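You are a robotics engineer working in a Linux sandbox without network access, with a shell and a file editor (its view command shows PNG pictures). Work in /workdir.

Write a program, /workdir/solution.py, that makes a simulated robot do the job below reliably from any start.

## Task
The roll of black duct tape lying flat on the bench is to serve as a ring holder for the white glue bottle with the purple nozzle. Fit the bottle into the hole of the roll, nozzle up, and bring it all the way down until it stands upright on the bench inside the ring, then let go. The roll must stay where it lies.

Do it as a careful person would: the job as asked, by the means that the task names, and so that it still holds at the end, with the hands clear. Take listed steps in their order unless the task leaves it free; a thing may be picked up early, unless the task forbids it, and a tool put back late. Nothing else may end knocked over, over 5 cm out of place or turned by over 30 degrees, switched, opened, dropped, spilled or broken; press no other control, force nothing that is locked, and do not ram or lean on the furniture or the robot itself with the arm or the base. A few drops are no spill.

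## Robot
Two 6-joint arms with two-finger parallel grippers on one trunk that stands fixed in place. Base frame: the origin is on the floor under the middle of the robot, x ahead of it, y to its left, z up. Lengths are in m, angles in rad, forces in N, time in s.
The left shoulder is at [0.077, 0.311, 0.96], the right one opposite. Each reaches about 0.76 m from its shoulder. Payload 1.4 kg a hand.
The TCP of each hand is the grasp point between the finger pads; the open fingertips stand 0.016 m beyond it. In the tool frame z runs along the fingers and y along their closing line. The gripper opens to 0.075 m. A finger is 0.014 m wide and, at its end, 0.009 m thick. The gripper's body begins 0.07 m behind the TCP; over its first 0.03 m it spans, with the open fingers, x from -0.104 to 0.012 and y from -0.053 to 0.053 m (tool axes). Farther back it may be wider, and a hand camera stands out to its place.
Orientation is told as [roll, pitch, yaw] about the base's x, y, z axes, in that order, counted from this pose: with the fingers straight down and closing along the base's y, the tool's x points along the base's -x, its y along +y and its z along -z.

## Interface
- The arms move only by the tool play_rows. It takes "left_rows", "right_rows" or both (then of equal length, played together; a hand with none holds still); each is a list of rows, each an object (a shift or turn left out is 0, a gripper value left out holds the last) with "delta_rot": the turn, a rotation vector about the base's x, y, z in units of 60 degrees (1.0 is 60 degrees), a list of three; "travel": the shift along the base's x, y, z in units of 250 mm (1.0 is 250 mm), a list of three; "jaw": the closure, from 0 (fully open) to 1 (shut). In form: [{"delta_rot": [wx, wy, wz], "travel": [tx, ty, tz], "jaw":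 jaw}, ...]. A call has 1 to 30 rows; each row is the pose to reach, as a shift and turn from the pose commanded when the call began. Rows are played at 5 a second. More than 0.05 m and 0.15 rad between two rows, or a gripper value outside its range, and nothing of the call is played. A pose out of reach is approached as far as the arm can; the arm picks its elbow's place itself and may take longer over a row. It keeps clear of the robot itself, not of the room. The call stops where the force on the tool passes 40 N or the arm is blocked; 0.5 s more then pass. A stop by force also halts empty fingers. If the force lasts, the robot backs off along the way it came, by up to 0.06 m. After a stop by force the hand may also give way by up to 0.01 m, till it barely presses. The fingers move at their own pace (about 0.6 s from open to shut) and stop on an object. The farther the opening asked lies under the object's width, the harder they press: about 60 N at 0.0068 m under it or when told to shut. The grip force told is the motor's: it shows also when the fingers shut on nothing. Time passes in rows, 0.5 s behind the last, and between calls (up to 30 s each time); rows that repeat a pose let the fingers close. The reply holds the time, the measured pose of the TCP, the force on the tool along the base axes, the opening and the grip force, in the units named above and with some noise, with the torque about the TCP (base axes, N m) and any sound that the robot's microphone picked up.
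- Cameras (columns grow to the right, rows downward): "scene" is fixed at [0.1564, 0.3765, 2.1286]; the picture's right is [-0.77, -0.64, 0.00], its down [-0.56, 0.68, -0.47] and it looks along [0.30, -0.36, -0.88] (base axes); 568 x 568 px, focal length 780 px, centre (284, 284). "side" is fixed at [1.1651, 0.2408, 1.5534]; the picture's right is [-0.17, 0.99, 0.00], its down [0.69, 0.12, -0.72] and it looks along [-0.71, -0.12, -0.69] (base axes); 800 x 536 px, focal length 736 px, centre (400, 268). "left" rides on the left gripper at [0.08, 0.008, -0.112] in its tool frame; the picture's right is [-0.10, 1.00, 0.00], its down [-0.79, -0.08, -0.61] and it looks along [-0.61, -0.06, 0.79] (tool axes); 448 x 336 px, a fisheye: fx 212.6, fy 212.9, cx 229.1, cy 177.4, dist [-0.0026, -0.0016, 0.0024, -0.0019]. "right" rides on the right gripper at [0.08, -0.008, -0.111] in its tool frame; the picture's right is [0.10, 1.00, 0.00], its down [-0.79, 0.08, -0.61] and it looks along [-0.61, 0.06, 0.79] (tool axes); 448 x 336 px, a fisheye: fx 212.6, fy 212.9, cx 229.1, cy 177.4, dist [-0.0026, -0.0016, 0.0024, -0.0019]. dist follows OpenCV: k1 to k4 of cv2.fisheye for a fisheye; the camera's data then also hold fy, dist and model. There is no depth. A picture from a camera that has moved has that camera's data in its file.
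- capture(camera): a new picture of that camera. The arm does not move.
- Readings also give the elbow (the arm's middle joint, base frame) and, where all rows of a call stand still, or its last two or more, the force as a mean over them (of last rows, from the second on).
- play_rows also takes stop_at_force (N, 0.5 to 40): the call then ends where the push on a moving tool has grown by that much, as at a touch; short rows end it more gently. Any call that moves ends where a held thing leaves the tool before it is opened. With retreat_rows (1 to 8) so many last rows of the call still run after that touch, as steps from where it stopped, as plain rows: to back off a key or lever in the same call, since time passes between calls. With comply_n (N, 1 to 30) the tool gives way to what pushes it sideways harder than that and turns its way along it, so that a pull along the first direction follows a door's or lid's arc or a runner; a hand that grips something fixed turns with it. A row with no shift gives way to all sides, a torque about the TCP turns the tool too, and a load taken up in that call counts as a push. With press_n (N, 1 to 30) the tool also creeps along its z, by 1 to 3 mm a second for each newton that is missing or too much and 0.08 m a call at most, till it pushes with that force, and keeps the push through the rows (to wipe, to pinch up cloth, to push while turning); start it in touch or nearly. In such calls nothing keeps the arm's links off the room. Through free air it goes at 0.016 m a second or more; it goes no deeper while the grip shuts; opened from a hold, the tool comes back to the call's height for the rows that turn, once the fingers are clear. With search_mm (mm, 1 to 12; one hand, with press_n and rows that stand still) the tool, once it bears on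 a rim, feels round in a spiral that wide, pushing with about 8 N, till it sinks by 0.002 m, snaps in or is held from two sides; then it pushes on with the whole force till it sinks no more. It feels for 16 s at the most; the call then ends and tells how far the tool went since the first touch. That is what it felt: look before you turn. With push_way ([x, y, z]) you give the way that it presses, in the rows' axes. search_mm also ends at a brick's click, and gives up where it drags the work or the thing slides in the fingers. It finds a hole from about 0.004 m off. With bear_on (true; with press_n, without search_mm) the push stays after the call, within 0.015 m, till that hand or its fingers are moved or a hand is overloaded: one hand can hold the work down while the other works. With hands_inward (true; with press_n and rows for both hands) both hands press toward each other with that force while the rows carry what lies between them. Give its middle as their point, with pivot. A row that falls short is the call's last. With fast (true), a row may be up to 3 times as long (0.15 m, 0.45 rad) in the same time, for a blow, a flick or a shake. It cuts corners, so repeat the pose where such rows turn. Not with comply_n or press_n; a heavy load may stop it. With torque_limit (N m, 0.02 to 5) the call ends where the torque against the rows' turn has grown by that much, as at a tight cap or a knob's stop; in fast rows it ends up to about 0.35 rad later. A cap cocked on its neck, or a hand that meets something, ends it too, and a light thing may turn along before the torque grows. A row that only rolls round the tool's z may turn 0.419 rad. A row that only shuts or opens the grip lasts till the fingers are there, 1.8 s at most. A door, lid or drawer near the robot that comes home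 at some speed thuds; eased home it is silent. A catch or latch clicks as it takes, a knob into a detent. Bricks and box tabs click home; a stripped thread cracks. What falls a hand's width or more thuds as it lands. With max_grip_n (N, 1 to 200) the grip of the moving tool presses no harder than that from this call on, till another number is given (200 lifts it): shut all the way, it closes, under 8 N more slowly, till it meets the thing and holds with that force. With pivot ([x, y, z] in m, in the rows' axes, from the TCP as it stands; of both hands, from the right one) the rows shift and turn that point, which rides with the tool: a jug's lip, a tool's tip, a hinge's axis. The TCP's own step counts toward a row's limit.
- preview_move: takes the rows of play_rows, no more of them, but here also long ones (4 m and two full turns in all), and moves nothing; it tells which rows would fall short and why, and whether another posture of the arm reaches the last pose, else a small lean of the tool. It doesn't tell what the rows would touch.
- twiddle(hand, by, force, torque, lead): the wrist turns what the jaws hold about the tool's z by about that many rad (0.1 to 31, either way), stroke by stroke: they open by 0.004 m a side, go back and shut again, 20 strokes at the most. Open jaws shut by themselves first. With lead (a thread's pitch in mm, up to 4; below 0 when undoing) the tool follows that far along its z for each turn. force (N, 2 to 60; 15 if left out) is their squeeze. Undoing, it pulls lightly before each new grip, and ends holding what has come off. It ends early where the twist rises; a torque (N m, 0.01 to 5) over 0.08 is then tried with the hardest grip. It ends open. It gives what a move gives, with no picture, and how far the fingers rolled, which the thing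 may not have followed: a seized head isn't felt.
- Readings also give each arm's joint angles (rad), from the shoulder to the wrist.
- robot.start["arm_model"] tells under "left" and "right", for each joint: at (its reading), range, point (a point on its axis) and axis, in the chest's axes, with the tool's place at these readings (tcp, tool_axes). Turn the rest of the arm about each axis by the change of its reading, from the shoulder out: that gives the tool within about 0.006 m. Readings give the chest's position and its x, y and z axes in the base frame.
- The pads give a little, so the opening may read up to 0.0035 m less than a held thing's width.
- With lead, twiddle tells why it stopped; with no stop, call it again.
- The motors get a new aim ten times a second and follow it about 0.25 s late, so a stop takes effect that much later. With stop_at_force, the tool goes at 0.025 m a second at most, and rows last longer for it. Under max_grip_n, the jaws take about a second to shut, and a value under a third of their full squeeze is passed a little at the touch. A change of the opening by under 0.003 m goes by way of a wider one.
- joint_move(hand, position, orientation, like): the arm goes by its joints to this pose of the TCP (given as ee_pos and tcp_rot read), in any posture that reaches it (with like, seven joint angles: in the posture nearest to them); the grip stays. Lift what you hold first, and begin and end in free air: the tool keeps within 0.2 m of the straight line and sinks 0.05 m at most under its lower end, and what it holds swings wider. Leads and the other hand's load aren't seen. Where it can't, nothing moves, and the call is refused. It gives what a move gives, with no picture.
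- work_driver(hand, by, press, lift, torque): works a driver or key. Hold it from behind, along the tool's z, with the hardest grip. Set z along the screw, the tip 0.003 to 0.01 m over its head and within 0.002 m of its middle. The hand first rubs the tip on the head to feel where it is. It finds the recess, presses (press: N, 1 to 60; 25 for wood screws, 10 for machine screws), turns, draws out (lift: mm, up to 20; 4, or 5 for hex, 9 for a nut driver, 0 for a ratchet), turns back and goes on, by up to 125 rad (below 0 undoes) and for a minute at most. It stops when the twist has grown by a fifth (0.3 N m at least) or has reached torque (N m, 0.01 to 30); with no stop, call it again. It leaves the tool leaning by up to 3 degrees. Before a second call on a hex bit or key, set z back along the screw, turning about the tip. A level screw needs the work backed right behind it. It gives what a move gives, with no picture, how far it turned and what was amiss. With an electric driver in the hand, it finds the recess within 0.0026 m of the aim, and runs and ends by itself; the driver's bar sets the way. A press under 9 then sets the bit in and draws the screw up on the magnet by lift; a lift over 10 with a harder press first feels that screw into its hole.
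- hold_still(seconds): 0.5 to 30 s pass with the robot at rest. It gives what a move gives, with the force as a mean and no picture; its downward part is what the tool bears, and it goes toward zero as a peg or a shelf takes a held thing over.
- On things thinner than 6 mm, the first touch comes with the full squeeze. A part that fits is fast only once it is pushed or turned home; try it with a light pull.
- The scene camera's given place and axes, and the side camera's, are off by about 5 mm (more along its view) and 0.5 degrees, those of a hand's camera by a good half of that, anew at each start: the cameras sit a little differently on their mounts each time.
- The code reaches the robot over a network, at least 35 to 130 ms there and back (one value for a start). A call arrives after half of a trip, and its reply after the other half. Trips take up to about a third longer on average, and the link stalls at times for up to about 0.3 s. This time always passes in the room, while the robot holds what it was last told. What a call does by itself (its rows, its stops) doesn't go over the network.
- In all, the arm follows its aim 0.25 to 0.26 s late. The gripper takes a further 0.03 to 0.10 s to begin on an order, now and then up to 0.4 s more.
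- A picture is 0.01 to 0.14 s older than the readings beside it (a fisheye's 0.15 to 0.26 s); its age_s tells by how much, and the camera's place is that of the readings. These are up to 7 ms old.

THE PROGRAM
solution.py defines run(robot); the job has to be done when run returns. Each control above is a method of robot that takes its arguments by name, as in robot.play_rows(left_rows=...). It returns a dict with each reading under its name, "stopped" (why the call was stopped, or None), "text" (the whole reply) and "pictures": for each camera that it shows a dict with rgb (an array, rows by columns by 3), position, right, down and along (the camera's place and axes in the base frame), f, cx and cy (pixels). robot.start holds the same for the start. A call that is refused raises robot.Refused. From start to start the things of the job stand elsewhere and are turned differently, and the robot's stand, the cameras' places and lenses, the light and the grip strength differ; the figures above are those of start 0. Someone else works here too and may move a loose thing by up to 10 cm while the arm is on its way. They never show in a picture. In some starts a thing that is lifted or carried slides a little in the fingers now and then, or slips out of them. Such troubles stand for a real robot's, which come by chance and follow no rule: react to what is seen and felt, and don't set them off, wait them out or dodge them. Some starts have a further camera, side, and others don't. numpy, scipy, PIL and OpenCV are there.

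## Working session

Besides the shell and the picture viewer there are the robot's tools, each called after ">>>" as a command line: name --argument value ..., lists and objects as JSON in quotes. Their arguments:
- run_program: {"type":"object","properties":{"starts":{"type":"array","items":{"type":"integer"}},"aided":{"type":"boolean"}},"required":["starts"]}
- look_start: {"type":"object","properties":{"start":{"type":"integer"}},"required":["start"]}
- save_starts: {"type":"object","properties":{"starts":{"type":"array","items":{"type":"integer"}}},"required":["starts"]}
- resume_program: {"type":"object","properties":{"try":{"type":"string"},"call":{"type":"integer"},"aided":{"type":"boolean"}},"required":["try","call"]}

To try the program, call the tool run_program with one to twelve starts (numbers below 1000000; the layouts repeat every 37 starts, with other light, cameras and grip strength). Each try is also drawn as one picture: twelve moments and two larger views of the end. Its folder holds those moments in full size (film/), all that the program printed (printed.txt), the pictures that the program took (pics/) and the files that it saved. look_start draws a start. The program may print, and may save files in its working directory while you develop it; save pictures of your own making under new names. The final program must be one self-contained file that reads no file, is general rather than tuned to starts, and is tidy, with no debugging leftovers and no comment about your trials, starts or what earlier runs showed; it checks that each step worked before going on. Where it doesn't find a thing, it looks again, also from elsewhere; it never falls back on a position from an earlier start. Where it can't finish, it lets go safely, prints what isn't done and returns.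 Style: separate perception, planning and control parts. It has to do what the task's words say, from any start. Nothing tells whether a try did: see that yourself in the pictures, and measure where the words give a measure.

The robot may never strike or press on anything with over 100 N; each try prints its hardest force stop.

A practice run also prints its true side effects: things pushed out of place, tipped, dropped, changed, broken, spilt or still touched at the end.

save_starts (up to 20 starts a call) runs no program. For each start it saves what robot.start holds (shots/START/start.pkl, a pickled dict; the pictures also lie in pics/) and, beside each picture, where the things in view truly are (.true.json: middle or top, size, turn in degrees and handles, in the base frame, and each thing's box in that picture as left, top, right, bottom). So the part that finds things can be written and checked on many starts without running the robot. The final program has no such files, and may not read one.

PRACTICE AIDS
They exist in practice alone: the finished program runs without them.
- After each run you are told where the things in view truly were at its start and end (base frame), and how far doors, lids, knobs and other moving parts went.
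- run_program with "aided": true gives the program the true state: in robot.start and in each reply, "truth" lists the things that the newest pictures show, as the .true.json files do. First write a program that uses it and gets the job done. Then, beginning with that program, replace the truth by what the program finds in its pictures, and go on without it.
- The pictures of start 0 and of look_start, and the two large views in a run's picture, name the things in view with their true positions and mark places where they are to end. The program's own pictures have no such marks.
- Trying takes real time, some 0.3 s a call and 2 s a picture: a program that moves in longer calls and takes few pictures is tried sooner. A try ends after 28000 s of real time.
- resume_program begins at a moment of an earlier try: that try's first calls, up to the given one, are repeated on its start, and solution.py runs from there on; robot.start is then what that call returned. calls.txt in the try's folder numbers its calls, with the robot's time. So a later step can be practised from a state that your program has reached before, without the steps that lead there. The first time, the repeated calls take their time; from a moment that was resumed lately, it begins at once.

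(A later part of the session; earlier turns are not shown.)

```bash
cd /workdir && cat exp3.py && cat dbg.py && cat cal0.py && cat summ.py && python summ.py
```

```text
import pickle
LOG=[]
def thing(r,name):
    for t in r['truth']:
        if t['name']==name: return t
def run(robot):
    b=thing(robot.start,'glue bottle'); r=thing(robot.start,'duct tape roll')
    B=np.array(b['centre']); T=np.array(r['centre'])
    A=Arm(robot,'right'); dip=np.radians(22)
    def tell(tag):
        b=thing(A.reply,'glue bottle')
        print(f"{A.reply['t']:.1f} {tag} op {A.opening} tcp {A.reading.p}",b and (b['centre'],b['yaw'],b['tilt']),A.reply.get('heard',''))
        return b
    hd=bearing(B-A.chain.root); u=level(hd); G=np.r_[B[:2],0.888]
    try:
        A.move(tool_pose(G-0.13*u+[0,0,0.07],hd,dip),0.035)
        A.move(tool_pose(G-0.07*u+[0,0,0.005],hd,dip))
        x=robot.capture(camera='side'); b=thing(x,'glue bottle'); r=thing(x,'duct tape roll')
        if np.linalg.norm(B-b['centre'])+np.linalg.norm(T-r['centre'])>0.005: print('MOVED',b['centre'],r['centre']); return
        A.move(tool_pose(G,hd,dip),0.01)
        A.play([A.aim]*4,jaw=1.0,max_grip_n=GRIP); tell('shut')
        g=A.reading
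        A.move(g.moved([0,0,0.012]),0.004,load=BOTTLE_WEIGHT,tag='lift'); tell('lift')
        ht=bearing(T-A.chain.root); v=unit((T-B)*[1,1,0])
        n=np.r_[T[:2],g.p[2]]-0.10*v
        A.move(Pose(n+[0,0,0.012],g.R).moved(turn=(bearing(n-A.chain.root)-hd)*UP),0.015,tag='carry'); tell('carry')
        for z in (0.03,0.045,0.062):
            A.move(Pose(n+[0,0,z],g.R).moved(turn=(bearing(n-A.chain.root)-hd)*UP),0.015,tag='up'); tell('up')
        goal=Pose(np.r_[T[:2],g.p[2]+0.062],g.R).moved(turn=(ht-hd)*UP)
        A.move(goal,0.02,tag='over')
        for z in (0.06,0.058,0.056,0.055,0.055,0.04,0.03,0.02,0.01,0.0,-0.006):
            b=tell('align')
            e=np.r_[T[:2]-b['centre'][:2],0.8875+z-b['centre'][2]]
            A.move(Pose(A.reading.p+e,goal.R),0.006,tag='align')
        tell('down')
        A.move(A.reading,0.005,load=0.0,tag='unload'); tell('unloaded')
        A.play([A.aim]*3,jaw=0.0); tell('open')
        A.move(A.reading.moved(-0.09*level(ht)+[0,0,0.03]),0.015); tell('back')
    except Interrupted as e:
        print('INT',e); tell('int'); A.read(robot.hold_still(seconds=1)); tell('after')
        robot.capture(camera='right');robot.capture(camera='side')
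    finally:
        pickle.dump(LOG,open('log.pkl','wb'))
GRIP=40
import pickle, numpy as np, cv2, glob, json
np.set_printoptions(precision=4,suppress=True,linewidth=200)
def load_src(*names):
    g={}
    exec(compile(''.join(open('src/'+n+'.py').read() for n in names),'srcall','exec'),g); return g
def thing(r,name):
    for t in r['truth']:
        if t['name']==name: return t
COL=[(0,255,0),(255,255,0),(255,0,0),(0,255,255)]
def draw(view,edges,sc=3,size=None,pad=15,label=''):
    im=cv2.resize(view.rgb,None,fx=sc,fy=sc,interpolation=cv2.INTER_CUBIC)
    P=[]
    for e in edges:
        for p,k in zip(e.pixels,e.kinds):
            cv2.circle(im,tuple(np.round((p+0.5)*sc-0.5).astype(int)),1 if sc>2 else 0,COL[k],-1); P.append(p)
    if size and P:
        P=np.array(P); lo=np.maximum((P.min(0)-pad)*sc,0).astype(int); hi=((P.max(0)+pad)*sc).astype(int)
        im=im[lo[1]:hi[1],lo[0]:hi[0]]
    if size:
        f=min(size[0]/im.shape[1],size[1]/im.shape[0]); im=cv2.resize(im,None,fx=f,fy=f,interpolation=cv2.INTER_AREA)[:size[1],:size[0]]
    if view.fisheye: im=im[::-1,::-1]
    im=np.ascontiguousarray(im)
    if size: im=np.pad(im,((0,size[1]-im.shape[0]),(0,size[0]-im.shape[1]),(0,0)))
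    cv2.putText(im,label,(3,14),0,0.45,(255,128,0),1)
    return im
def montage(ims,n,out):
    ims=list(ims)
    H=max(i.shape[0] for i in ims);W=max(i.shape[1] for i in ims)
    ims=[np.pad(i,((0,H-i.shape[0]),(0,W-i.shape[1]),(0,0))) for i in ims]
    while len(ims)%n: ims.append(ims[0]*0)
    cv2.imwrite(out,np.vstack([np.hstack(ims[k:k+n]) for k in range(0,len(ims),n)])[...,::-1])
from dbg import *
import time
globals().update(load_src('a_geom','b_shapes','c_fit'))
def handviews():
    out=[]
    for run in ('003_start27','005_start27','005_start5','005_start16'):
        log=pickle.load(open(f'runs/{run}/log.pkl','rb')); last={}; 
        for e in log:
            if e[0]=='move': last=e[4]
            elif e[1] in('left','right'):
                b=thing(e[2],'glue bottle'); r=thing(e[2],'duct tape roll')
                if not b or b['centre'][2]<0.85 or not r: continue
                h=e[1]; roll,pitch,yaw=last[h+'_tcp_rot']
                tool=Pose(last[h+'_ee_pos'],rotation([0,0,yaw])@rotation([0,pitch,0])@rotation([roll,0,0])@FINGERS_DOWN)
                out.append(dict(run=run,h=h,pic=e[2]['pictures'][h],b=b,r=r,tool=tool,op=last[h+'_opening'],t=last['t']))
    return out
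def setup(d):
    v=View(d['pic']); v.hands=[(v,v.pose.inverse()@d['tool'],HandShape(d['op']))]
    b=Body(upright(np.array(d['b']['centre'])-0.0875*UP,np.radians(d['b']['yaw'])),BOTTLE); r=Body(upright(np.r_[d['r']['centre'][:2],0.8]),ROLL)
    return v,b,r
if __name__=='__main__':
    D=handviews(); print(len(D)); ims=[]
    for i,d in enumerate(D):
        v,b,r=setup(d); t=time.time()
        held=d['op']<0.07
        ties=[Tie(v,0.008,0.06),Tie(b,0.0005,0.03 if held else [0.001,0.001,0.01])]
        E,_=fit([v],[b,r],ties,(10,7,5,3.5,2.5,1.5,1,1))
        err=v.pose.minus(v.told); d['pose']=v.pose; d['bp']=b.pose
        tcp=(v.pose@v.hands[0][1]).p-d['tool'].p
        d['score']=[E[v,x].support().mean() if E[v,x].count else 0 for x in (b,r)]
        print(i,d['run'][4:],d['h'][0],d['t'],int(held),'tcp',(tcp*1000).round().astype(int),'rot',np.degrees(d['tool'].R.T@err[3:]).round(1),np.round(d['score'],2))
        ims.append(draw(v,E.values(),3,(490,400),label=str(i)))
    pickle.dump([(d['pose'].p,d['pose'].R,d['bp'].p,d['bp'].R,d['score']) for d in D],open('cal_poses.pkl','wb'))
    pickle.dump(ims,open('cal_ims.pkl','wb'))
    montage([ims[i] for i in (1,4,13,15,17,22,26,30)],4,'v/a.png'); print(time.time()-t)
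import pickle, json, glob, numpy as np, os
for d in sorted(glob.glob('shots/*'), key=lambda p:int(p.split('/')[1])):
    s=pickle.load(open(d+'/start.pkl','rb'))
    th={}
    for f in glob.glob(d+'/pics/*.true.json'):
        for t in json.load(open(f))['things']: th[t['name']]=t
    b=th.get('glue bottle'); r=th.get('duct tape roll')
    print(d.split('/')[1], len(s['pictures']), 'B',b['centre'],b['size'],b.get('yaw'),b.get('tilt'),'R',r['centre'],r['size'], b['foot_top_z'], 'cam', np.round(s['pictures']['scene']['position'],2), s['pictures']['scene']['rgb'].shape,round(s['pictures']['scene']['f']), [ (n[:12],th[n].get('centre'),th[n].get('yaw')) for n in th if n not in('glue bottle','duct tape roll')])
0 4 B [0.666, 0.082, 0.887] [0.066, 0.042, 0.175] 83.0 0 R [0.706, -0.068, 0.825] [0.097, 0.097, 0.05] [0.8, 0.975] cam [0.16 0.38 2.13] (568, 568, 3) 780 [('strand board', [1.067, -0.45, 0.791], -90.0)]
1 4 B [0.749, -0.083, 0.887] [0.066, 0.042, 0.175] -173.0 0 R [0.627, -0.107, 0.825] [0.097, 0.097, 0.05] [0.8, 0.975] cam [ 0.37 -0.06  1.7 ] (568, 568, 3) 763 [('strand board', [1.067, -0.45, 0.791], -90.0)]
2 4 B [0.553, 0.183, 0.887] [0.066, 0.042, 0.175] -98.0 0 R [0.557, -0.04, 0.825] [0.097, 0.097, 0.05] [0.8, 0.975] cam [0.16 0.06 1.75] (568, 568, 3) 544 [('strand board', [1.017, -0.35, 0.791], -90.0), ('pliers handl', [0.604, -0.22, 0.809], None), ('pliers', [0.63, -0.223, 0.808], -121.0)]
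3 4 B [0.631, 0.09, 0.887] [0.066, 0.042, 0.175] 99.0 0 R [0.679, -0.06, 0.825] [0.097, 0.097, 0.05] [0.8, 0.975] cam [ 0.24 -0.03  1.66] (568, 568, 3) 780 [('strand board', [1.117, -0.4, 0.791], -90.0)]
4 4 B [0.56, 0.21, 0.887] [0.066, 0.042, 0.175] -110.0 0 R [0.594, -0.08, 0.825] [0.097, 0.097, 0.05] [0.8, 0.975] cam [0.05 0.48 1.66] (568, 568, 3) 553 [('strand board', [1.017, -0.4, 0.791], -90.0), ('pliers handl', [0.604, -0.27, 0.809], None)]
5 4 B [0.543, -0.026, 0.887] [0.066, 0.042, 0.175] -17.0 0 R [0.585, -0.141, 0.825] [0.097, 0.097, 0.05] [0.8, 0.975] cam [0.99 0.23 1.37] (568, 568, 3) 754 [('strand board', [1.017, -0.45, 0.791], -90.0), ('pliers handl', [0.604, -0.32, 0.809], None), ('pliers', [0.63, -0.323, 0.808], -121.0), ('roller wheel', [0.608, -0.439, 0.816], None), ('seam roller', [0.569, -0.501, 0.812], -122.0)]
6 4 B [0.71, 0.019, 0.887] [0.066, 0.042, 0.175] 110.0 0 R [0.641, -0.101, 0.825] [0.097, 0.097, 0.05] [0.8, 0.975] cam [0.38 0.17 1.67] (568, 568, 3) 780 [('strand board', [1.067, -0.4, 0.791], -90.0), ('pliers handl', [0.654, -0.27, 0.809], None), ('pliers', [0.68, -0.273, 0.808], -121.0)]
7 4 B [0.678, 0.126, 0.887] [0.066, 0.042, 0.175] 24.0 0 R [0.56, -0.031, 0.825] [0.097, 0.097, 0.05] [0.8, 0.975] cam [-0.02 -0.05  2.34] (568, 568, 3) 780 [('strand board', [1.017, -0.4, 0.791], -90.0), ('pliers handl', [0.604, -0.27, 0.809], None), ('pliers', [0.63, -0.273, 0.808], -121.0), ('roller wheel', [0.608, -0.389, 0.816], None)]
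8 4 B [0.591, 0.166, 0.887] [0.066, 0.042, 0.175] 100.0 0 R [0.631, -0.062, 0.825] [0.097, 0.097, 0.05] [0.8, 0.975] cam [ 0.4  -0.35  2.01] (568, 568, 3) 780 [('strand board', [1.067, -0.4, 0.791], -90.0)]
9 4 B [0.686, 0.209, 0.887] [0.066, 0.042, 0.175] 156.0 0 R [0.683, -0.109, 0.825] [0.097, 0.097, 0.05] [0.8, 0.975] cam [0.27 0.01 1.82] (568, 568, 3) 780 [('strand board', [1.067, -0.4, 0.791], -90.0)]
10 4 B [0.575, 0.25, 0.887] [0.066, 0.042, 0.175] 24.0 0 R [0.604, -0.043, 0.825] [0.097, 0.097, 0.05] [0.8, 0.975] cam [ 0.35 -0.12  1.76] (568, 568, 3) 780 [('strand board', [1.017, -0.35, 0.791], -90.0), ('pliers handl', [0.604, -0.22, 0.809], None)]
11 4 B [0.706, 0.178, 0.887] [0.066, 0.042, 0.175] 12.0 0 R [0.627, -0.013, 0.825] [0.097, 0.097, 0.05] [0.8, 0.975] cam [0.13 0.54 1.64] (568, 568, 3) 531 [('strand board', [1.067, -0.35, 0.791], -90.0)]
12 4 B [0.614, -0.019, 0.887] [0.066, 0.042, 0.175] -120.0 0 R [0.655, -0.142, 0.825] [0.097, 0.097, 0.05] [0.8, 0.975] cam [ 0.08 -0.12  2.  ] (568, 568, 3) 780 [('strand board', [1.067, -0.45, 0.791], -90.0), ('pliers handl', [0.654, -0.32, 0.809], None)]
13 4 B [0.75, 0.158, 0.887] [0.066, 0.042, 0.175] -122.0 0 R [0.703, -0.151, 0.825] [0.097, 0.097, 0.05] [0.8, 0.975] cam [ 0.24 -0.08  1.73] (568, 568, 3) 780 [('strand board', [1.117, -0.45, 0.791], -90.0)]
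14 4 B [0.639, -0.025, 0.887] [0.066, 0.042, 0.175] -55.0 0 R [0.638, -0.149, 0.825] [0.097, 0.097, 0.05] [0.8, 0.975] cam [0.94 0.05 1.55] (568, 568, 3) 780 [('strand board', [1.067, -0.45, 0.791], -90.0), ('pliers handl', [0.654, -0.32, 0.809], None), ('pliers', [0.68, -0.323, 0.808], -121.0), ('roller wheel', [0.658, -0.439, 0.816], None)]
15 4 B [0.629, 0.122, 0.887] [0.066, 0.042, 0.175] -65.0 0 R [0.648, -0.068, 0.825] [0.097, 0.097, 0.05] [0.8, 0.975] cam [ 1.04 -0.06  1.48] (568, 568, 3) 740 [('strand board', [1.117, -0.4, 0.791], -90.0)]
16 4 B [0.615, 0.118, 0.887] [0.066, 0.042, 0.175] -168.0 0 R [0.594, -0.043, 0.825] [0.097, 0.097, 0.05] [0.8, 0.975] cam [1.06 0.37 1.51] (568, 568, 3) 576 [('strand board', [1.017, -0.35, 0.791], -90.0), ('pliers handl', [0.604, -0.22, 0.809], None), ('pliers', [0.63, -0.223, 0.808], -120.0)]
17 4 B [0.704, 0.145, 0.887] [0.066, 0.042, 0.175] 87.0 0 R [0.642, -0.052, 0.825] [0.097, 0.097, 0.05] [0.8, 0.975] cam [0.34 0.03 1.71] (568, 568, 3) 780 [('strand board', [1.067, -0.4, 0.791], -90.0)]
18 4 B [0.612, 0.143, 0.887] [0.066, 0.042, 0.175] -7.0 0 R [0.647, -0.029, 0.825] [0.097, 0.097, 0.05] [0.8, 0.975] cam [1.04 0.51 1.52] (568, 568, 3) 548 [('strand board', [1.067, -0.35, 0.791], -90.0)]
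19 4 B [0.582, 0.086, 0.887] [0.066, 0.042, 0.175] -56.0 0 R [0.6, -0.094, 0.825] [0.097, 0.097, 0.05] [0.8, 0.975] cam [ 0.05 -0.01  1.96] (568, 568, 3) 780 [('strand board', [1.067, -0.4, 0.791], -90.0), ('pliers handl', [0.654, -0.27, 0.809], None), ('pliers', [0.68, -0.273, 0.808], -121.0)]
20 4 B [0.553, 0.118, 0.887] [0.066, 0.042, 0.175] -63.0 0 R [0.593, -0.067, 0.825] [0.097, 0.097, 0.05] [0.8, 0.975] cam [ 0.63 -0.23  1.65] (568, 568, 3) 713 [('strand board', [1.017, -0.4, 0.791], -90.0), ('pliers handl', [0.604, -0.27, 0.809], None)]
21 4 B [0.623, 0.141, 0.887] [0.066, 0.042, 0.175] -156.0 0 R [0.683, -0.059, 0.825] [0.097, 0.097, 0.05] [0.8, 0.975] cam [ 0.26 -0.08  1.7 ] (568, 568, 3) 780 [('strand board', [1.067, -0.4, 0.791], -90.0)]
22 4 B [0.65, 0.193, 0.887] [0.066, 0.042, 0.175] -91.0 0 R [0.615, -0.088, 0.825] [0.097, 0.097, 0.05] [0.8, 0.975] cam [ 0.36 -0.17  1.71] (568, 568, 3) 710 [('strand board', [1.067, -0.4, 0.791], -90.0)]
23 4 B [0.68, 0.024, 0.887] [0.066, 0.042, 0.175] -29.0 0 R [0.655, -0.099, 0.825] [0.097, 0.097, 0.05] [0.8, 0.975] cam [0.31 0.19 1.66] (568, 568, 3) 715 [('strand board', [1.067, -0.45, 0.791], -90.0), ('pliers handl', [0.654, -0.32, 0.809], None)]
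24 4 B [0.653, 0.151, 0.887] [0.066, 0.042, 0.175] 22.0 0 R [0.653, -0.15, 0.825] [0.097, 0.097, 0.05] [0.8, 0.975] cam [ 1.09 -0.05  1.48] (568, 568, 3) 780 [('strand board', [1.067, -0.45, 0.791], -90.0), ('pliers handl', [0.654, -0.32, 0.809], None)]
25 4 B [0.63, 0.067, 0.887] [0.066, 0.042, 0.175] -15.0 0 R [0.669, -0.072, 0.825] [0.097, 0.097, 0.05] [0.8, 0.975] cam [ 0.27 -0.05  1.68] (568, 568, 3) 780 [('strand board', [1.067, -0.4, 0.791], -90.0), ('pliers handl', [0.654, -0.27, 0.809], None), ('pliers', [0.68, -0.273, 0.808], -121.0)]
26 4 B [0.62, 0.055, 0.887] [0.066, 0.042, 0.175] 155.0 0 R [0.595, -0.086, 0.825] [0.097, 0.097, 0.05] [0.8, 0.975] cam [ 0.15 -0.13  1.99] (568, 568, 3) 780 [('strand board', [1.017, -0.4, 0.791], -90.0), ('pliers handl', [0.604, -0.27, 0.809], None), ('pliers', [0.63, -0.273, 0.808], -121.0), ('roller wheel', [0.608, -0.389, 0.816], None), ('seam roller', [0.569, -0.451, 0.812], -122.0)]
27 4 B [0.586, 0.121, 0.887] [0.066, 0.042, 0.175] 24.0 0 R [0.605, -0.053, 0.825] [0.097, 0.097, 0.05] [0.8, 0.975] cam [ 0.36 -0.17  1.66] (568, 568, 3) 746 [('strand board', [1.067, -0.4, 0.791], -90.0), ('pliers handl', [0.654, -0.27, 0.809], None)]
```

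View /workdir/start0/pics/000_scene.png

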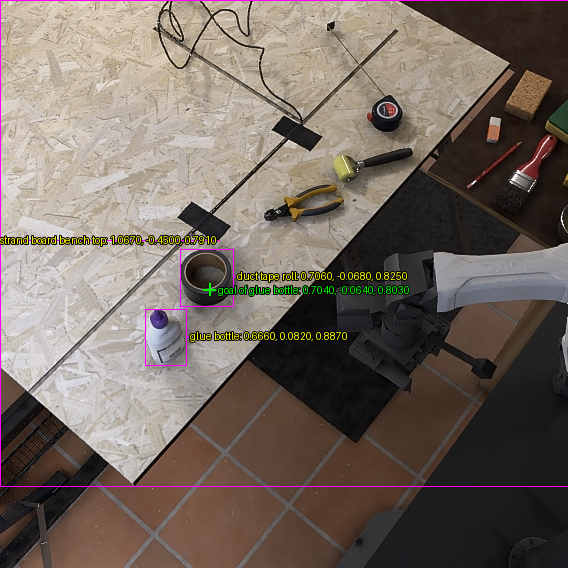

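```bash
cd /workdir && ls runs && cat exp4.py && for d in runs/007_*; do echo $d; cat $d/trace.txt | head -40; done 2>/dev/null | head -150
```

```text
003_start27
004_start18
004_start27
004_start5
005_start16
005_start27
005_start5
006_start101
006_start21
006_start53
006_start58
006_start64
006_start90
007_start10
007_start11
007_start18
007_start2
007_start22
007_start9
import pickle
LOG=[]
def thing(r,name):
    for t in r['truth']:
        if t['name']==name: return t
def run(robot):
    f=open('trace.txt','w')
    A=Arm(robot,'left'); dip=np.radians(25)
    def tell(tag):
        b=thing(A.reply,'glue bottle')
        print(f"{A.reply['t']:.1f} {tag} op {A.opening} F {A.reply['left_finger_force']} tcp {A.reading.p}",b and (b['centre'],b['yaw'],b['tilt']),A.reply.get('heard',''),file=f)
        return b
    r0=thing(robot.start,'duct tape roll')['centre']
    for attempt in range(3):
      try:
        b=tell('begin'); B=np.array(b['centre'])
        if b['tilt']>5: return
        h0=bearing(B-A.chain.root); d=wrap(np.radians(b['yaw'])-h0,np.pi); cap=abs(d)>0.9
        hd=h0 if cap else h0+np.clip(d,-0.5,0.5)
        u=level(hd); G=np.r_[B[:2],0.941 if cap else 0.885]
        A.move(tool_pose(G-0.12*u+[0,0,0.04],hd,dip),0.035)
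        A.move(tool_pose(G-0.07*u+[0,0,0.005],hd,dip))
        b=tell('near')
        if np.linalg.norm(B-b['centre'])>0.005: print('MOVED bottle'); continue
        A.move(tool_pose(G+0.005*u,hd,dip),0.01)
        A.play([A.aim]*4,jaw=1.0,max_grip_n=200 if int(abs(robot.start['left_ee_pos'][0])*1e4)%2 else 40); b=tell('shut')
        g=A.reading; op=A.opening; t0=A.reply['t']; rel0=np.array(b['centre'])-g.p; msg='held'; F=A.reply['left_finger_force']
        way=[(0,0,0.006),(0,0,0.012),(0,0,0.012),(0,0,0.012),(0,0,0.012)]+[(0.003*k,0.01*np.sin(k),0.012) for k in range(1,9)]+[(0.024,0.02*(k%2),0.012+0.01*min(k,5)) for k in range(1,12)]+[(0.01,0,0.03),(0.01,0,0.01)]
        for w in way:
            A.move(g.moved(w),0.01,load=BOTTLE_WEIGHT); b=tell('carry')
            rel=np.array(b['centre'])-A.reading.p
            if rel[2]-rel0[2]<-0.006 or abs(A.opening-op)>0.002:
                print(f"  attempt {attempt} cap {cap} F {F} op {op}->{A.opening} slid {1000*(rel[2]-rel0[2]):.0f} at {A.reply['t']-t0:.1f}s lift {w[2]}"); rel0=rel; op=A.opening
                if b['centre'][2]<0.892:
                    for k in range(3): A.read(robot.hold_still(seconds=0.5)); tell('wait')
                    msg='dropped'; break
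        print(f"attempt {attempt} cap {cap} F {F} op {op} {msg} {A.reply['t']-t0:.1f}s")
        b=tell('x'); A.move(A.reading.moved([0,0,0.886-b['centre'][2]]),0.005); A.move(A.reading,0.005,load=0.0)
      except Interrupted as e:
        print('INT',attempt,e,A.reply['t']-t0); tell('int'); A.load=0
      A.play([A.aim]*3,jaw=0.0); tell('open')
      A.move(A.reading.moved(-0.09*level(hd)+[0,0,0.02]),0.015); tell('back')
    if np.linalg.norm(np.array(r0)-thing(A.reply,'duct tape roll')['centre'])>0.003: print('MOVED roll')
    pickle.dump(LOG,open('log.pkl','wb'))
runs/007_start10
0.0 begin op 0.0754 F 0.0 tcp [0.2311 0.4941 1.0045] ([0.575, 0.25, 0.887], 24.0, 0) 
4.1 near op 0.0754 F 0.0 tcp [0.512  0.2227 0.8871] ([0.575, 0.25, 0.887], 24.0, 0) 
8.0 shut op 0.0414 F 58.7 tcp [0.5802 0.2516 0.8828] ([0.575, 0.251, 0.888], 24.0, 1) 
9.0 carry op 0.0414 F 59.0 tcp [0.5808 0.2521 0.8907] ([0.575, 0.252, 0.894], 24.0, 1) 
9.8 carry op 0.0414 F 59.2 tcp [0.5817 0.2519 0.898 ] ([0.576, 0.252, 0.902], 24.0, 1) 
10.6 carry op 0.0414 F 58.4 tcp [0.5808 0.2512 0.8957] ([0.575, 0.252, 0.9], 24.0, 1) 
11.3 carry op 0.0414 F 58.5 tcp [0.5799 0.2518 0.8945] ([0.574, 0.252, 0.899], 24.0, 1) 
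12.1 carry op 0.0414 F 58.9 tcp [0.58   0.2517 0.8945] ([0.574, 0.252, 0.899], 24.0, 1) 
12.9 carry op 0.0414 F 59.0 tcp [0.5832 0.2604 0.8945] ([0.577, 0.261, 0.899], 25.0, 1) 
13.7 carry op 0.0414 F 58.3 tcp [0.5853 0.2618 0.8923] ([0.58, 0.262, 0.897], 24.0, 1) 
14.5 carry op 0.0414 F 59.7 tcp [0.5894 0.2546 0.8938] ([0.584, 0.257, 0.898], 25.0, 1) 
15.4 carry op 0.0414 F 59.1 tcp [0.5926 0.2441 0.8938] ([0.587, 0.246, 0.898], 24.0, 1) 
16.2 carry op 0.0414 F 58.7 tcp [0.5954 0.2419 0.8943] ([0.59, 0.245, 0.898], 24.0, 1) 
17.0 carry op 0.0414 F 59.0 tcp [0.5988 0.2481 0.8941] ([0.593, 0.248, 0.898], 24.0, 0) 
17.9 carry op 0.0414 F 58.8 tcp [0.6009 0.2595 0.8947] ([0.595, 0.26, 0.898], 24.0, 1) 
18.7 carry op 0.0414 F 58.9 tcp [0.6042 0.2629 0.8947] ([0.598, 0.264, 0.899], 24.0, 0) 
19.7 carry op 0.0414 F 58.4 tcp [0.6024 0.2738 0.9031] ([0.597, 0.275, 0.907], 24.0, 1) 
21.1 carry op 0.0414 F 58.6 tcp [0.6054 0.2517 0.9177] ([0.6, 0.255, 0.922], 24.0, 1) 
22.3 carry op 0.0414 F 59.0 tcp [0.6024 0.2728 0.9253] ([0.597, 0.274, 0.929], 25.0, 1) 
23.4 carry op 0.0414 F 58.5 tcp [0.6037 0.2511 0.9346] ([0.599, 0.254, 0.938], 24.0, 1) 
24.6 carry op 0.0414 F 58.2 tcp [0.6041 0.2715 0.9466] ([0.599, 0.273, 0.951], 25.0, 1) 
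25.8 carry op 0.0414 F 58.6 tcp [0.604  0.2524 0.9449] ([0.599, 0.255, 0.948], 25.0, 0) 
26.8 carry op 0.0414 F 58.8 tcp [0.603  0.2716 0.9469] ([0.598, 0.273, 0.951], 24.0, 0) 
28.0 carry op 0.0414 F 58.9 tcp [0.6035 0.2512 0.9442] ([0.598, 0.254, 0.947], 24.0, 0) 
29.1 carry op 0.0414 F 59.0 tcp [0.603  0.2722 0.946 ] ([0.598, 0.273, 0.95], 24.0, 0) 
30.3 carry op 0.0414 F 58.9 tcp [0.6042 0.2517 0.9437] ([0.599, 0.254, 0.947], 24.0, 0) 
31.5 carry op 0.0414 F 58.9 tcp [0.6044 0.2731 0.9452] ([0.599, 0.274, 0.949], 25.0, 0) 
33.1 carry op 0.0414 F 58.1 tcp [0.5888 0.2518 0.9106] ([0.584, 0.254, 0.914], 24.0, 1) 
34.1 carry op 0.0414 F 57.9 tcp [0.5892 0.2534 0.89  ] ([0.584, 0.254, 0.894], 24.0, 1) 
34.1 x op 0.0414 F 57.9 tcp [0.5892 0.2534 0.89  ] ([0.584, 0.254, 0.894], 24.0, 1) 
37.2 open op 0.075 F 0.1 tcp [0.5883 0.2543 0.882 ] ([0.584, 0.254, 0.887], 24.0, 0) 
39.2 back op 0.075 F 0.0 tcp [0.5051 0.2193 0.9031] ([0.584, 0.254, 0.887], 24.0, 0) 
39.2 begin op 0.075 F 0.0 tcp [0.5051 0.2193 0.9031] ([0.584, 0.254, 0.887], 24.0, 0) 
41.6 near op 0.075 F 0.0 tcp [0.5203 0.227  0.8882] ([0.584, 0.254, 0.887], 24.0, 0) 
45.5 shut op 0.0408 F 58.5 tcp [0.5887 0.2564 0.8826] ([0.583, 0.256, 0.888], 24.0, 2) 
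46.5 carry op 0.0408 F 59.1 tcp [0.5883 0.257  0.8902] ([0.583, 0.257, 0.895], 24.0, 2) 
47.3 carry op 0.0408 F 59.2 tcp [0.59   0.2566 0.8981] ([0.584, 0.257, 0.903], 24.0, 2) 
48.0 carry op 0.0408 F 58.7 tcp [0.5885 0.257  0.8955] ([0.583, 0.257, 0.901], 24.0, 2) 
48.8 carry op 0.0408 F 58.4 tcp [0.5874 0.2572 0.8926] ([0.582, 0.257, 0.898], 24.0, 2) 
49.7 carry op 0.0408 F 58.7 tcp [0.5887 0.2576 0.8958] ([0.583, 0.258, 0.9], 24.0, 2) 
runs/007_start11
0.0 begin op 0.0752 F 0.1 tcp [0.2396 0.4861 1.0001] ([0.706, 0.178, 0.887], 12.0, 0) 
5.0 near op 0.0752 F 0.1 tcp [0.638  0.1628 0.8892] ([0.706, 0.178, 0.887], 12.0, 0) 
10.3 shut op 0.0408 F 35.0 tcp [0.7102 0.18   0.8843] ([0.706, 0.178, 0.887], 12.0, 0) 
11.3 carry op 0.0408 F 35.4 tcp [0.7101 0.1782 0.889 ] ([0.706, 0.178, 0.889], 12.0, 0) 
12.3 carry op 0.0408 F 34.8 tcp [0.7113 0.1804 0.9004] ([0.706, 0.178, 0.901], 12.0, 0) 
13.1 carry op 0.0408 F 34.8 tcp [0.7107 0.179  0.8995] ([0.706, 0.178, 0.902], 12.0, 0) 
13.9 carry op 0.0408 F 34.6 tcp [0.7112 0.1803 0.8992] ([0.707, 0.178, 0.901], 12.0, 0) 
14.8 carry op 0.0408 F 34.9 tcp [0.7106 0.1793 0.8979] ([0.706, 0.178, 0.9], 12.0, 0) 
15.9 carry op 0.0408 F 34.3 tcp [0.7142 0.1883 0.8961] ([0.71, 0.186, 0.897], 12.0, 0) 
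16.8 carry op 0.0408 F 34.9 tcp [0.7167 0.1889 0.8977] ([0.712, 0.187, 0.899], 12.0, 0) 
17.6 carry op 0.0408 F 35.1 tcp [0.7204 0.1832 0.8996] ([0.717, 0.185, 0.902], 12.0, 0) 
18.6 carry op 0.0408 F 34.8 tcp [0.7228 0.1719 0.9007] ([0.719, 0.173, 0.902], 12.0, 0) 
19.5 carry op 0.0408 F 35.2 tcp [0.726  0.1698 0.8993] ([0.722, 0.171, 0.901], 12.0, 0) 
20.5 carry op 0.0408 F 35.0 tcp [0.7282 0.1749 0.9006] ([0.724, 0.172, 0.902], 12.0, 0) 
21.6 carry op 0.0408 F 34.0 tcp [0.7319 0.1858 0.9014] ([0.727, 0.184, 0.903], 12.0, 0) 
22.4 carry op 0.0408 F 35.3 tcp [0.7345 0.1898 0.8989] ([0.73, 0.187, 0.901], 12.0, 0) 
23.5 carry op 0.0408 F 35.6 tcp [0.7322 0.2007 0.8978] ([0.728, 0.198, 0.898], 12.0, 1) 
24.8 carry op 0.0408 F 34.7 tcp [0.7363 0.18   0.9207] ([0.732, 0.18, 0.922], 12.0, 1) 
26.2 carry op 0.0408 F 35.0 tcp [0.7327 0.201  0.9222] ([0.728, 0.198, 0.922], 12.0, 1) 
27.4 carry op 0.0408 F 34.9 tcp [0.735  0.1778 0.9412] ([0.731, 0.178, 0.943], 12.0, 0) 
28.7 carry op 0.0408 F 34.9 tcp [0.7344 0.2    0.9458] ([0.73, 0.198, 0.946], 12.0, 0) 
29.9 carry op 0.0408 F 34.9 tcp [0.7354 0.1778 0.9514] ([0.732, 0.178, 0.953], 12.0, 1) 
31.2 carry op 0.0408 F 34.7 tcp [0.7342 0.2008 0.9445] ([0.73, 0.199, 0.944], 12.0, 1) 
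32.4 carry op 0.0408 F 34.9 tcp [0.7358 0.179  0.9531] ([0.732, 0.179, 0.955], 12.0, 0) 
33.9 carry op 0.0408 F 35.5 tcp [0.7334 0.2016 0.9464] ([0.729, 0.199, 0.947], 12.0, 0) 
35.2 carry op 0.0408 F 35.0 tcp [0.7338 0.1784 0.9504] ([0.73, 0.179, 0.952], 12.0, 0) 
36.5 carry op 0.0408 F 35.0 tcp [0.7346 0.2006 0.9453] ([0.73, 0.199, 0.945], 12.0, 0) 
37.9 carry op 0.0408 F 35.0 tcp [0.7202 0.1795 0.9153] ([0.716, 0.18, 0.915], 12.0, 1) 
39.1 carry op 0.0408 F 35.0 tcp [0.7209 0.1794 0.8966] ([0.717, 0.18, 0.898], 12.0, 0) 
39.1 x op 0.0408 F 35.0 tcp [0.7209 0.1794 0.8966] ([0.717, 0.18, 0.898], 12.0, 0) 
43.5 open op 0.0749 F 0.0 tcp [0.721  0.1796 0.885 ] ([0.717, 0.18, 0.887], 12.0, 0) 
45.6 back op 0.0749 F 0.1 tcp [0.6322 0.1608 0.9037] ([0.717, 0.18, 0.887], 12.0, 0) 
45.6 begin op 0.0749 F 0.1 tcp [0.6322 0.1608 0.9037] ([0.717, 0.18, 0.887], 12.0, 0) 
48.1 near op 0.0749 F 0.1 tcp [0.6483 0.1653 0.8878] ([0.717, 0.18, 0.887], 12.0, 0) 
53.0 shut op 0.0408 F 34.9 tcp [0.7208 0.1814 0.8838] ([0.717, 0.18, 0.888], 12.0, 0) 
54.0 carry op 0.0408 F 35.5 tcp [0.7201 0.1812 0.8875] ([0.716, 0.18, 0.888], 12.0, 1) 
55.0 carry op 0.0408 F 35.6 tcp [0.7216 0.1812 0.8998] ([0.717, 0.179, 0.9], 12.0, 0) 
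56.0 carry op 0.0408 F 35.3 tcp [0.7218 0.1812 0.8977] ([0.718, 0.18, 0.9], 12.0, 0) 
56.9 carry op 0.0408 F 35.2 tcp [0.7214 0.1798 0.8982] ([0.718, 0.18, 0.9], 12.0, 0) 
57.7 carry op 0.0408 F 35.1 tcp [0.721  0.1816 0.8953] ([0.717, 0.18, 0.897], 12.0, 0) 
runs/007_start18
0.0 begin op 0.0752 F 0.1 tcp [0.2475 0.4794 1.0007] ([0.612, 0.143, 0.887], -7.0, 0) 
4.2 near op 0.0752 F 0.1 tcp [0.5433 0.1502 0.8879] ([0.612, 0.143, 0.887], -7.0, 0) 
8.0 shut op 0.041 F 53.2 tcp [0.6171 0.1421 0.8826] ([0.612, 0.144, 0.888], -7.0, 0) 
9.0 carry op 0.041 F 53.0 tcp [0.6175 0.1412 0.8869] ([0.612, 0.144, 0.889], -7.0, 1) 
9.8 carry op 0.041 F 53.1 tcp [0.6187 0.1412 0.899 ] ([0.613, 0.143, 0.902], -7.0, 0) 
10.5 carry op 0.041 F 53.6 tcp [0.6184 0.1413 0.897 ] ([0.613, 0.143, 0.901], -8.0, 0) 
11.3 carry op 0.041 F 52.8 tcp [0.6163 0.1421 0.8947] ([0.611, 0.144, 0.898], -7.0, 0) 
12.1 carry op 0.041 F 52.8 tcp [0.6188 0.1413 0.8968] ([0.613, 0.143, 0.901], -8.0, 0) 
12.9 carry op 0.041 F 53.1 tcp [0.6195 0.15   0.8947] ([0.614, 0.152, 0.898], -7.0, 1) 
13.8 carry op 0.041 F 52.6 tcp [0.6235 0.1499 0.8952] ([0.618, 0.152, 0.899], -7.0, 0) 
14.5 carry op 0.041 F 53.4 tcp [0.6265 0.1437 0.8957] ([0.622, 0.149, 0.899], -7.0, 0) 
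15.3 carry op 0.041 F 52.6 tcp [0.6297 0.133  0.8969] ([0.625, 0.138, 0.901], -7.0, 0) 
16.1 carry op 0.041 F 52.6 tcp [0.6327 0.1323 0.8966] ([0.628, 0.136, 0.9], -7.0, 1) 
16.9 carry op 0.041 F 53.0 tcp [0.6361 0.1369 0.8962] ([0.631, 0.139, 0.9], -8.0, 0) 
17.9 carry op 0.041 F 52.5 tcp [0.6374 0.1481 0.894 ] ([0.632, 0.15, 0.897], -7.0, 1) 
18.6 carry op 0.041 F 52.6 tcp [0.6414 0.1518 0.8962] ([0.636, 0.153, 0.9], -8.0, 0) 
19.6 carry op 0.041 F 52.9 tcp [0.6409 0.1627 0.9054] ([0.635, 0.164, 0.908], -7.0, 0) 
20.8 carry op 0.041 F 53.4 tcp [0.6426 0.1413 0.916 ] ([0.638, 0.146, 0.919], -8.0, 0) 
22.0 carry op 0.041 F 52.9 tcp [0.6425 0.1618 0.9281] ([0.637, 0.164, 0.93], -7.0, 1) 
23.2 carry op 0.041 F 52.5 tcp [0.6424 0.1412 0.9381] ([0.638, 0.146, 0.942], -8.0, 1) 
24.5 carry op 0.041 F 52.9 tcp [0.64   0.162  0.9471] ([0.634, 0.164, 0.95], -7.0, 0) 
25.8 carry op 0.041 F 52.8 tcp [0.643  0.1428 0.9466] ([0.638, 0.146, 0.95], -7.0, 0) 
26.7 carry op 0.041 F 52.9 tcp [0.6411 0.1623 0.9442] ([0.636, 0.164, 0.946], -7.0, 1) 
27.7 carry op 0.041 F 52.9 tcp [0.6437 0.1409 0.9497] ([0.639, 0.145, 0.953], -7.0, 1) 
28.9 carry op 0.041 F 52.9 tcp [0.6419 0.1621 0.9456] ([0.636, 0.164, 0.948], -7.0, 0) 
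29.9 carry op 0.041 F 52.7 tcp [0.6434 0.1425 0.9512] ([0.639, 0.147, 0.955], -7.0, 1) 
31.0 carry op 0.041 F 53.2 tcp [0.6415 0.1625 0.9472] ([0.636, 0.164, 0.95], -7.0, 0) 
32.6 carry op 0.041 F 52.6 tcp [0.6268 0.1425 0.9121] ([0.622, 0.148, 0.916], -7.0, 0) 
33.8 carry op 0.041 F 52.5 tcp [0.6283 0.1425 0.8922] ([0.624, 0.147, 0.896], -7.0, 0) 
33.8 x op 0.041 F 52.5 tcp [0.6283 0.1425 0.8922] ([0.624, 0.147, 0.896], -7.0, 0) 
37.2 open op 0.075 F 0.1 tcp [0.6293 0.1433 0.8831] ([0.625, 0.146, 0.887], -7.0, 0) 
39.2 back op 0.075 F 0.1 tcp [0.5389 0.1558 0.9019] ([0.625, 0.146, 0.887], -7.0, 0) 
39.2 begin op 0.075 F 0.1 tcp [0.5389 0.1558 0.9019] ([0.625, 0.146, 0.887], -7.0, 0) 
41.5 near op 0.075 F 0.0 tcp [0.5545 0.1532 0.8869] ([0.625, 0.146, 0.887], -7.0, 0) 
45.5 shut op 0.0411 F 53.1 tcp [0.6296 0.1445 0.8831] ([0.625, 0.146, 0.888], -7.0, 0) 
46.5 carry op 0.0411 F 52.6 tcp [0.6306 0.1438 0.8878] ([0.625, 0.146, 0.889], -7.0, 1) 
47.3 carry op 0.0411 F 52.7 tcp [0.6309 0.1435 0.8991] ([0.625, 0.146, 0.901], -7.0, 0) 
48.1 carry op 0.0411 F 52.8 tcp [0.6282 0.145  0.8929] ([0.623, 0.147, 0.896], -7.0, 0) 
48.9 carry op 0.0411 F 52.7 tcp [0.6285 0.1442 0.8953] ([0.623, 0.146, 0.897], -7.0, 0) 
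49.6 carry op 0.0411 F 52.7 tcp [0.6284 0.1425 0.8946] ([0.624, 0.146, 0.898], -7.0, 0) 
runs/007_start2
0.0 begin op 0.075 F 0.0 tcp [0.2394 0.4876 0.9998] ([0.553, 0.183, 0.887], -98.0, 0) 
4.0 near op 0.075 F 0.1 tcp [0.4839 0.1987 0.9423] ([0.553, 0.183, 0.887], -98.0, 0) 
9.0 shut op 0.0284 F 39.5 tcp [0.5579 0.1817 0.938 ] ([0.553, 0.181, 0.888], -98.0, 1) 
10.0 carry op 0.0284 F 39.6 tcp [0.5575 0.1807 0.9464] ([0.552, 0.182, 0.895], -98.0, 1) 
10.9 carry op 0.0284 F 39.7 tcp [0.5587 0.182  0.9557] ([0.553, 0.181, 0.904], -98.0, 1) 
11.8 carry op 0.0284 F 39.5 tcp [0.5579 0.1815 0.9522] ([0.552, 0.182, 0.901], -98.0, 1) 
12.6 carry op 0.0284 F 39.1 tcp [0.5578 0.1814 0.9521] ([0.552, 0.182, 0.901], -98.0, 1) 
13.4 carry op 0.0284 F 39.3 tcp [0.5578 0.1814 0.9521] ([0.552, 0.182, 0.901], -98.0, 1) 
14.3 carry op 0.0284 F 39.3 tcp [0.5604 0.1899 0.948 ] ([0.554, 0.189, 0.897], -98.0, 1) 
15.2 carry op 0.0284 F 39.6 tcp [0.5659 0.1903 0.952 ] ([0.56, 0.189, 0.901], -98.0, 1) 
16.0 carry op 0.0284 F 39.9 tcp [0.5661 0.1834 0.9491] ([0.561, 0.185, 0.898], -98.0, 1) 
17.2 carry op 0.0284 F 39.4 tcp [0.5696 0.1732 0.9495] ([0.564, 0.175, 0.899], -98.0, 1) 
18.1 carry op 0.0284 F 39.3 tcp [0.5737 0.1722 0.9508] ([0.568, 0.174, 0.9], -98.0, 1) 
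18.9 carry op 0.0284 F 39.1 tcp [0.5759 0.1778 0.9497] ([0.57, 0.177, 0.899], -98.0, 1) 
20.0 carry op 0.0284 F 39.8 tcp [0.5799 0.188  0.9498] ([0.574, 0.187, 0.899], -98.0, 1) 
20.8 carry op 0.0284 F 39.9 tcp [0.5826 0.1921 0.9493] ([0.577, 0.191, 0.898], -98.0, 1) 
21.9 carry op 0.0284 F 40.0 tcp [0.5824 0.2024 0.9639] ([0.577, 0.202, 0.912], -98.0, 1) 
23.2 carry op 0.0284 F 39.5 tcp [0.5822 0.1807 0.9703] ([0.577, 0.182, 0.919], -98.0, 1) 
24.4 carry op 0.0284 F 39.6 tcp [0.583  0.2015 0.9848] ([0.578, 0.201, 0.933], -98.0, 1) 
25.5 carry op 0.0284 F 39.1 tcp [0.583  0.1805 0.993 ] ([0.578, 0.182, 0.942], -98.0, 1) 
26.8 carry op 0.0284 F 39.3 tcp [0.5822 0.2019 1.0058] ([0.577, 0.201, 0.954], -98.0, 1) 
28.0 carry op 0.0284 F 39.4 tcp [0.5813 0.1819 0.9974] ([0.575, 0.183, 0.946], -98.0, 1) 
29.3 carry op 0.0284 F 38.9 tcp [0.5829 0.2021 1.0062] ([0.578, 0.202, 0.954], -98.0, 1) 
30.6 carry op 0.0284 F 39.3 tcp [0.5815 0.182  0.9976] ([0.576, 0.184, 0.947], -98.0, 1) 
31.8 carry op 0.0284 F 39.6 tcp [0.5827 0.2024 1.0039] ([0.577, 0.201, 0.952], -98.0, 1) 
33.1 carry op 0.0284 F 39.7 tcp [0.5814 0.1815 0.9985] ([0.575, 0.183, 0.947], -98.0, 1) 
```

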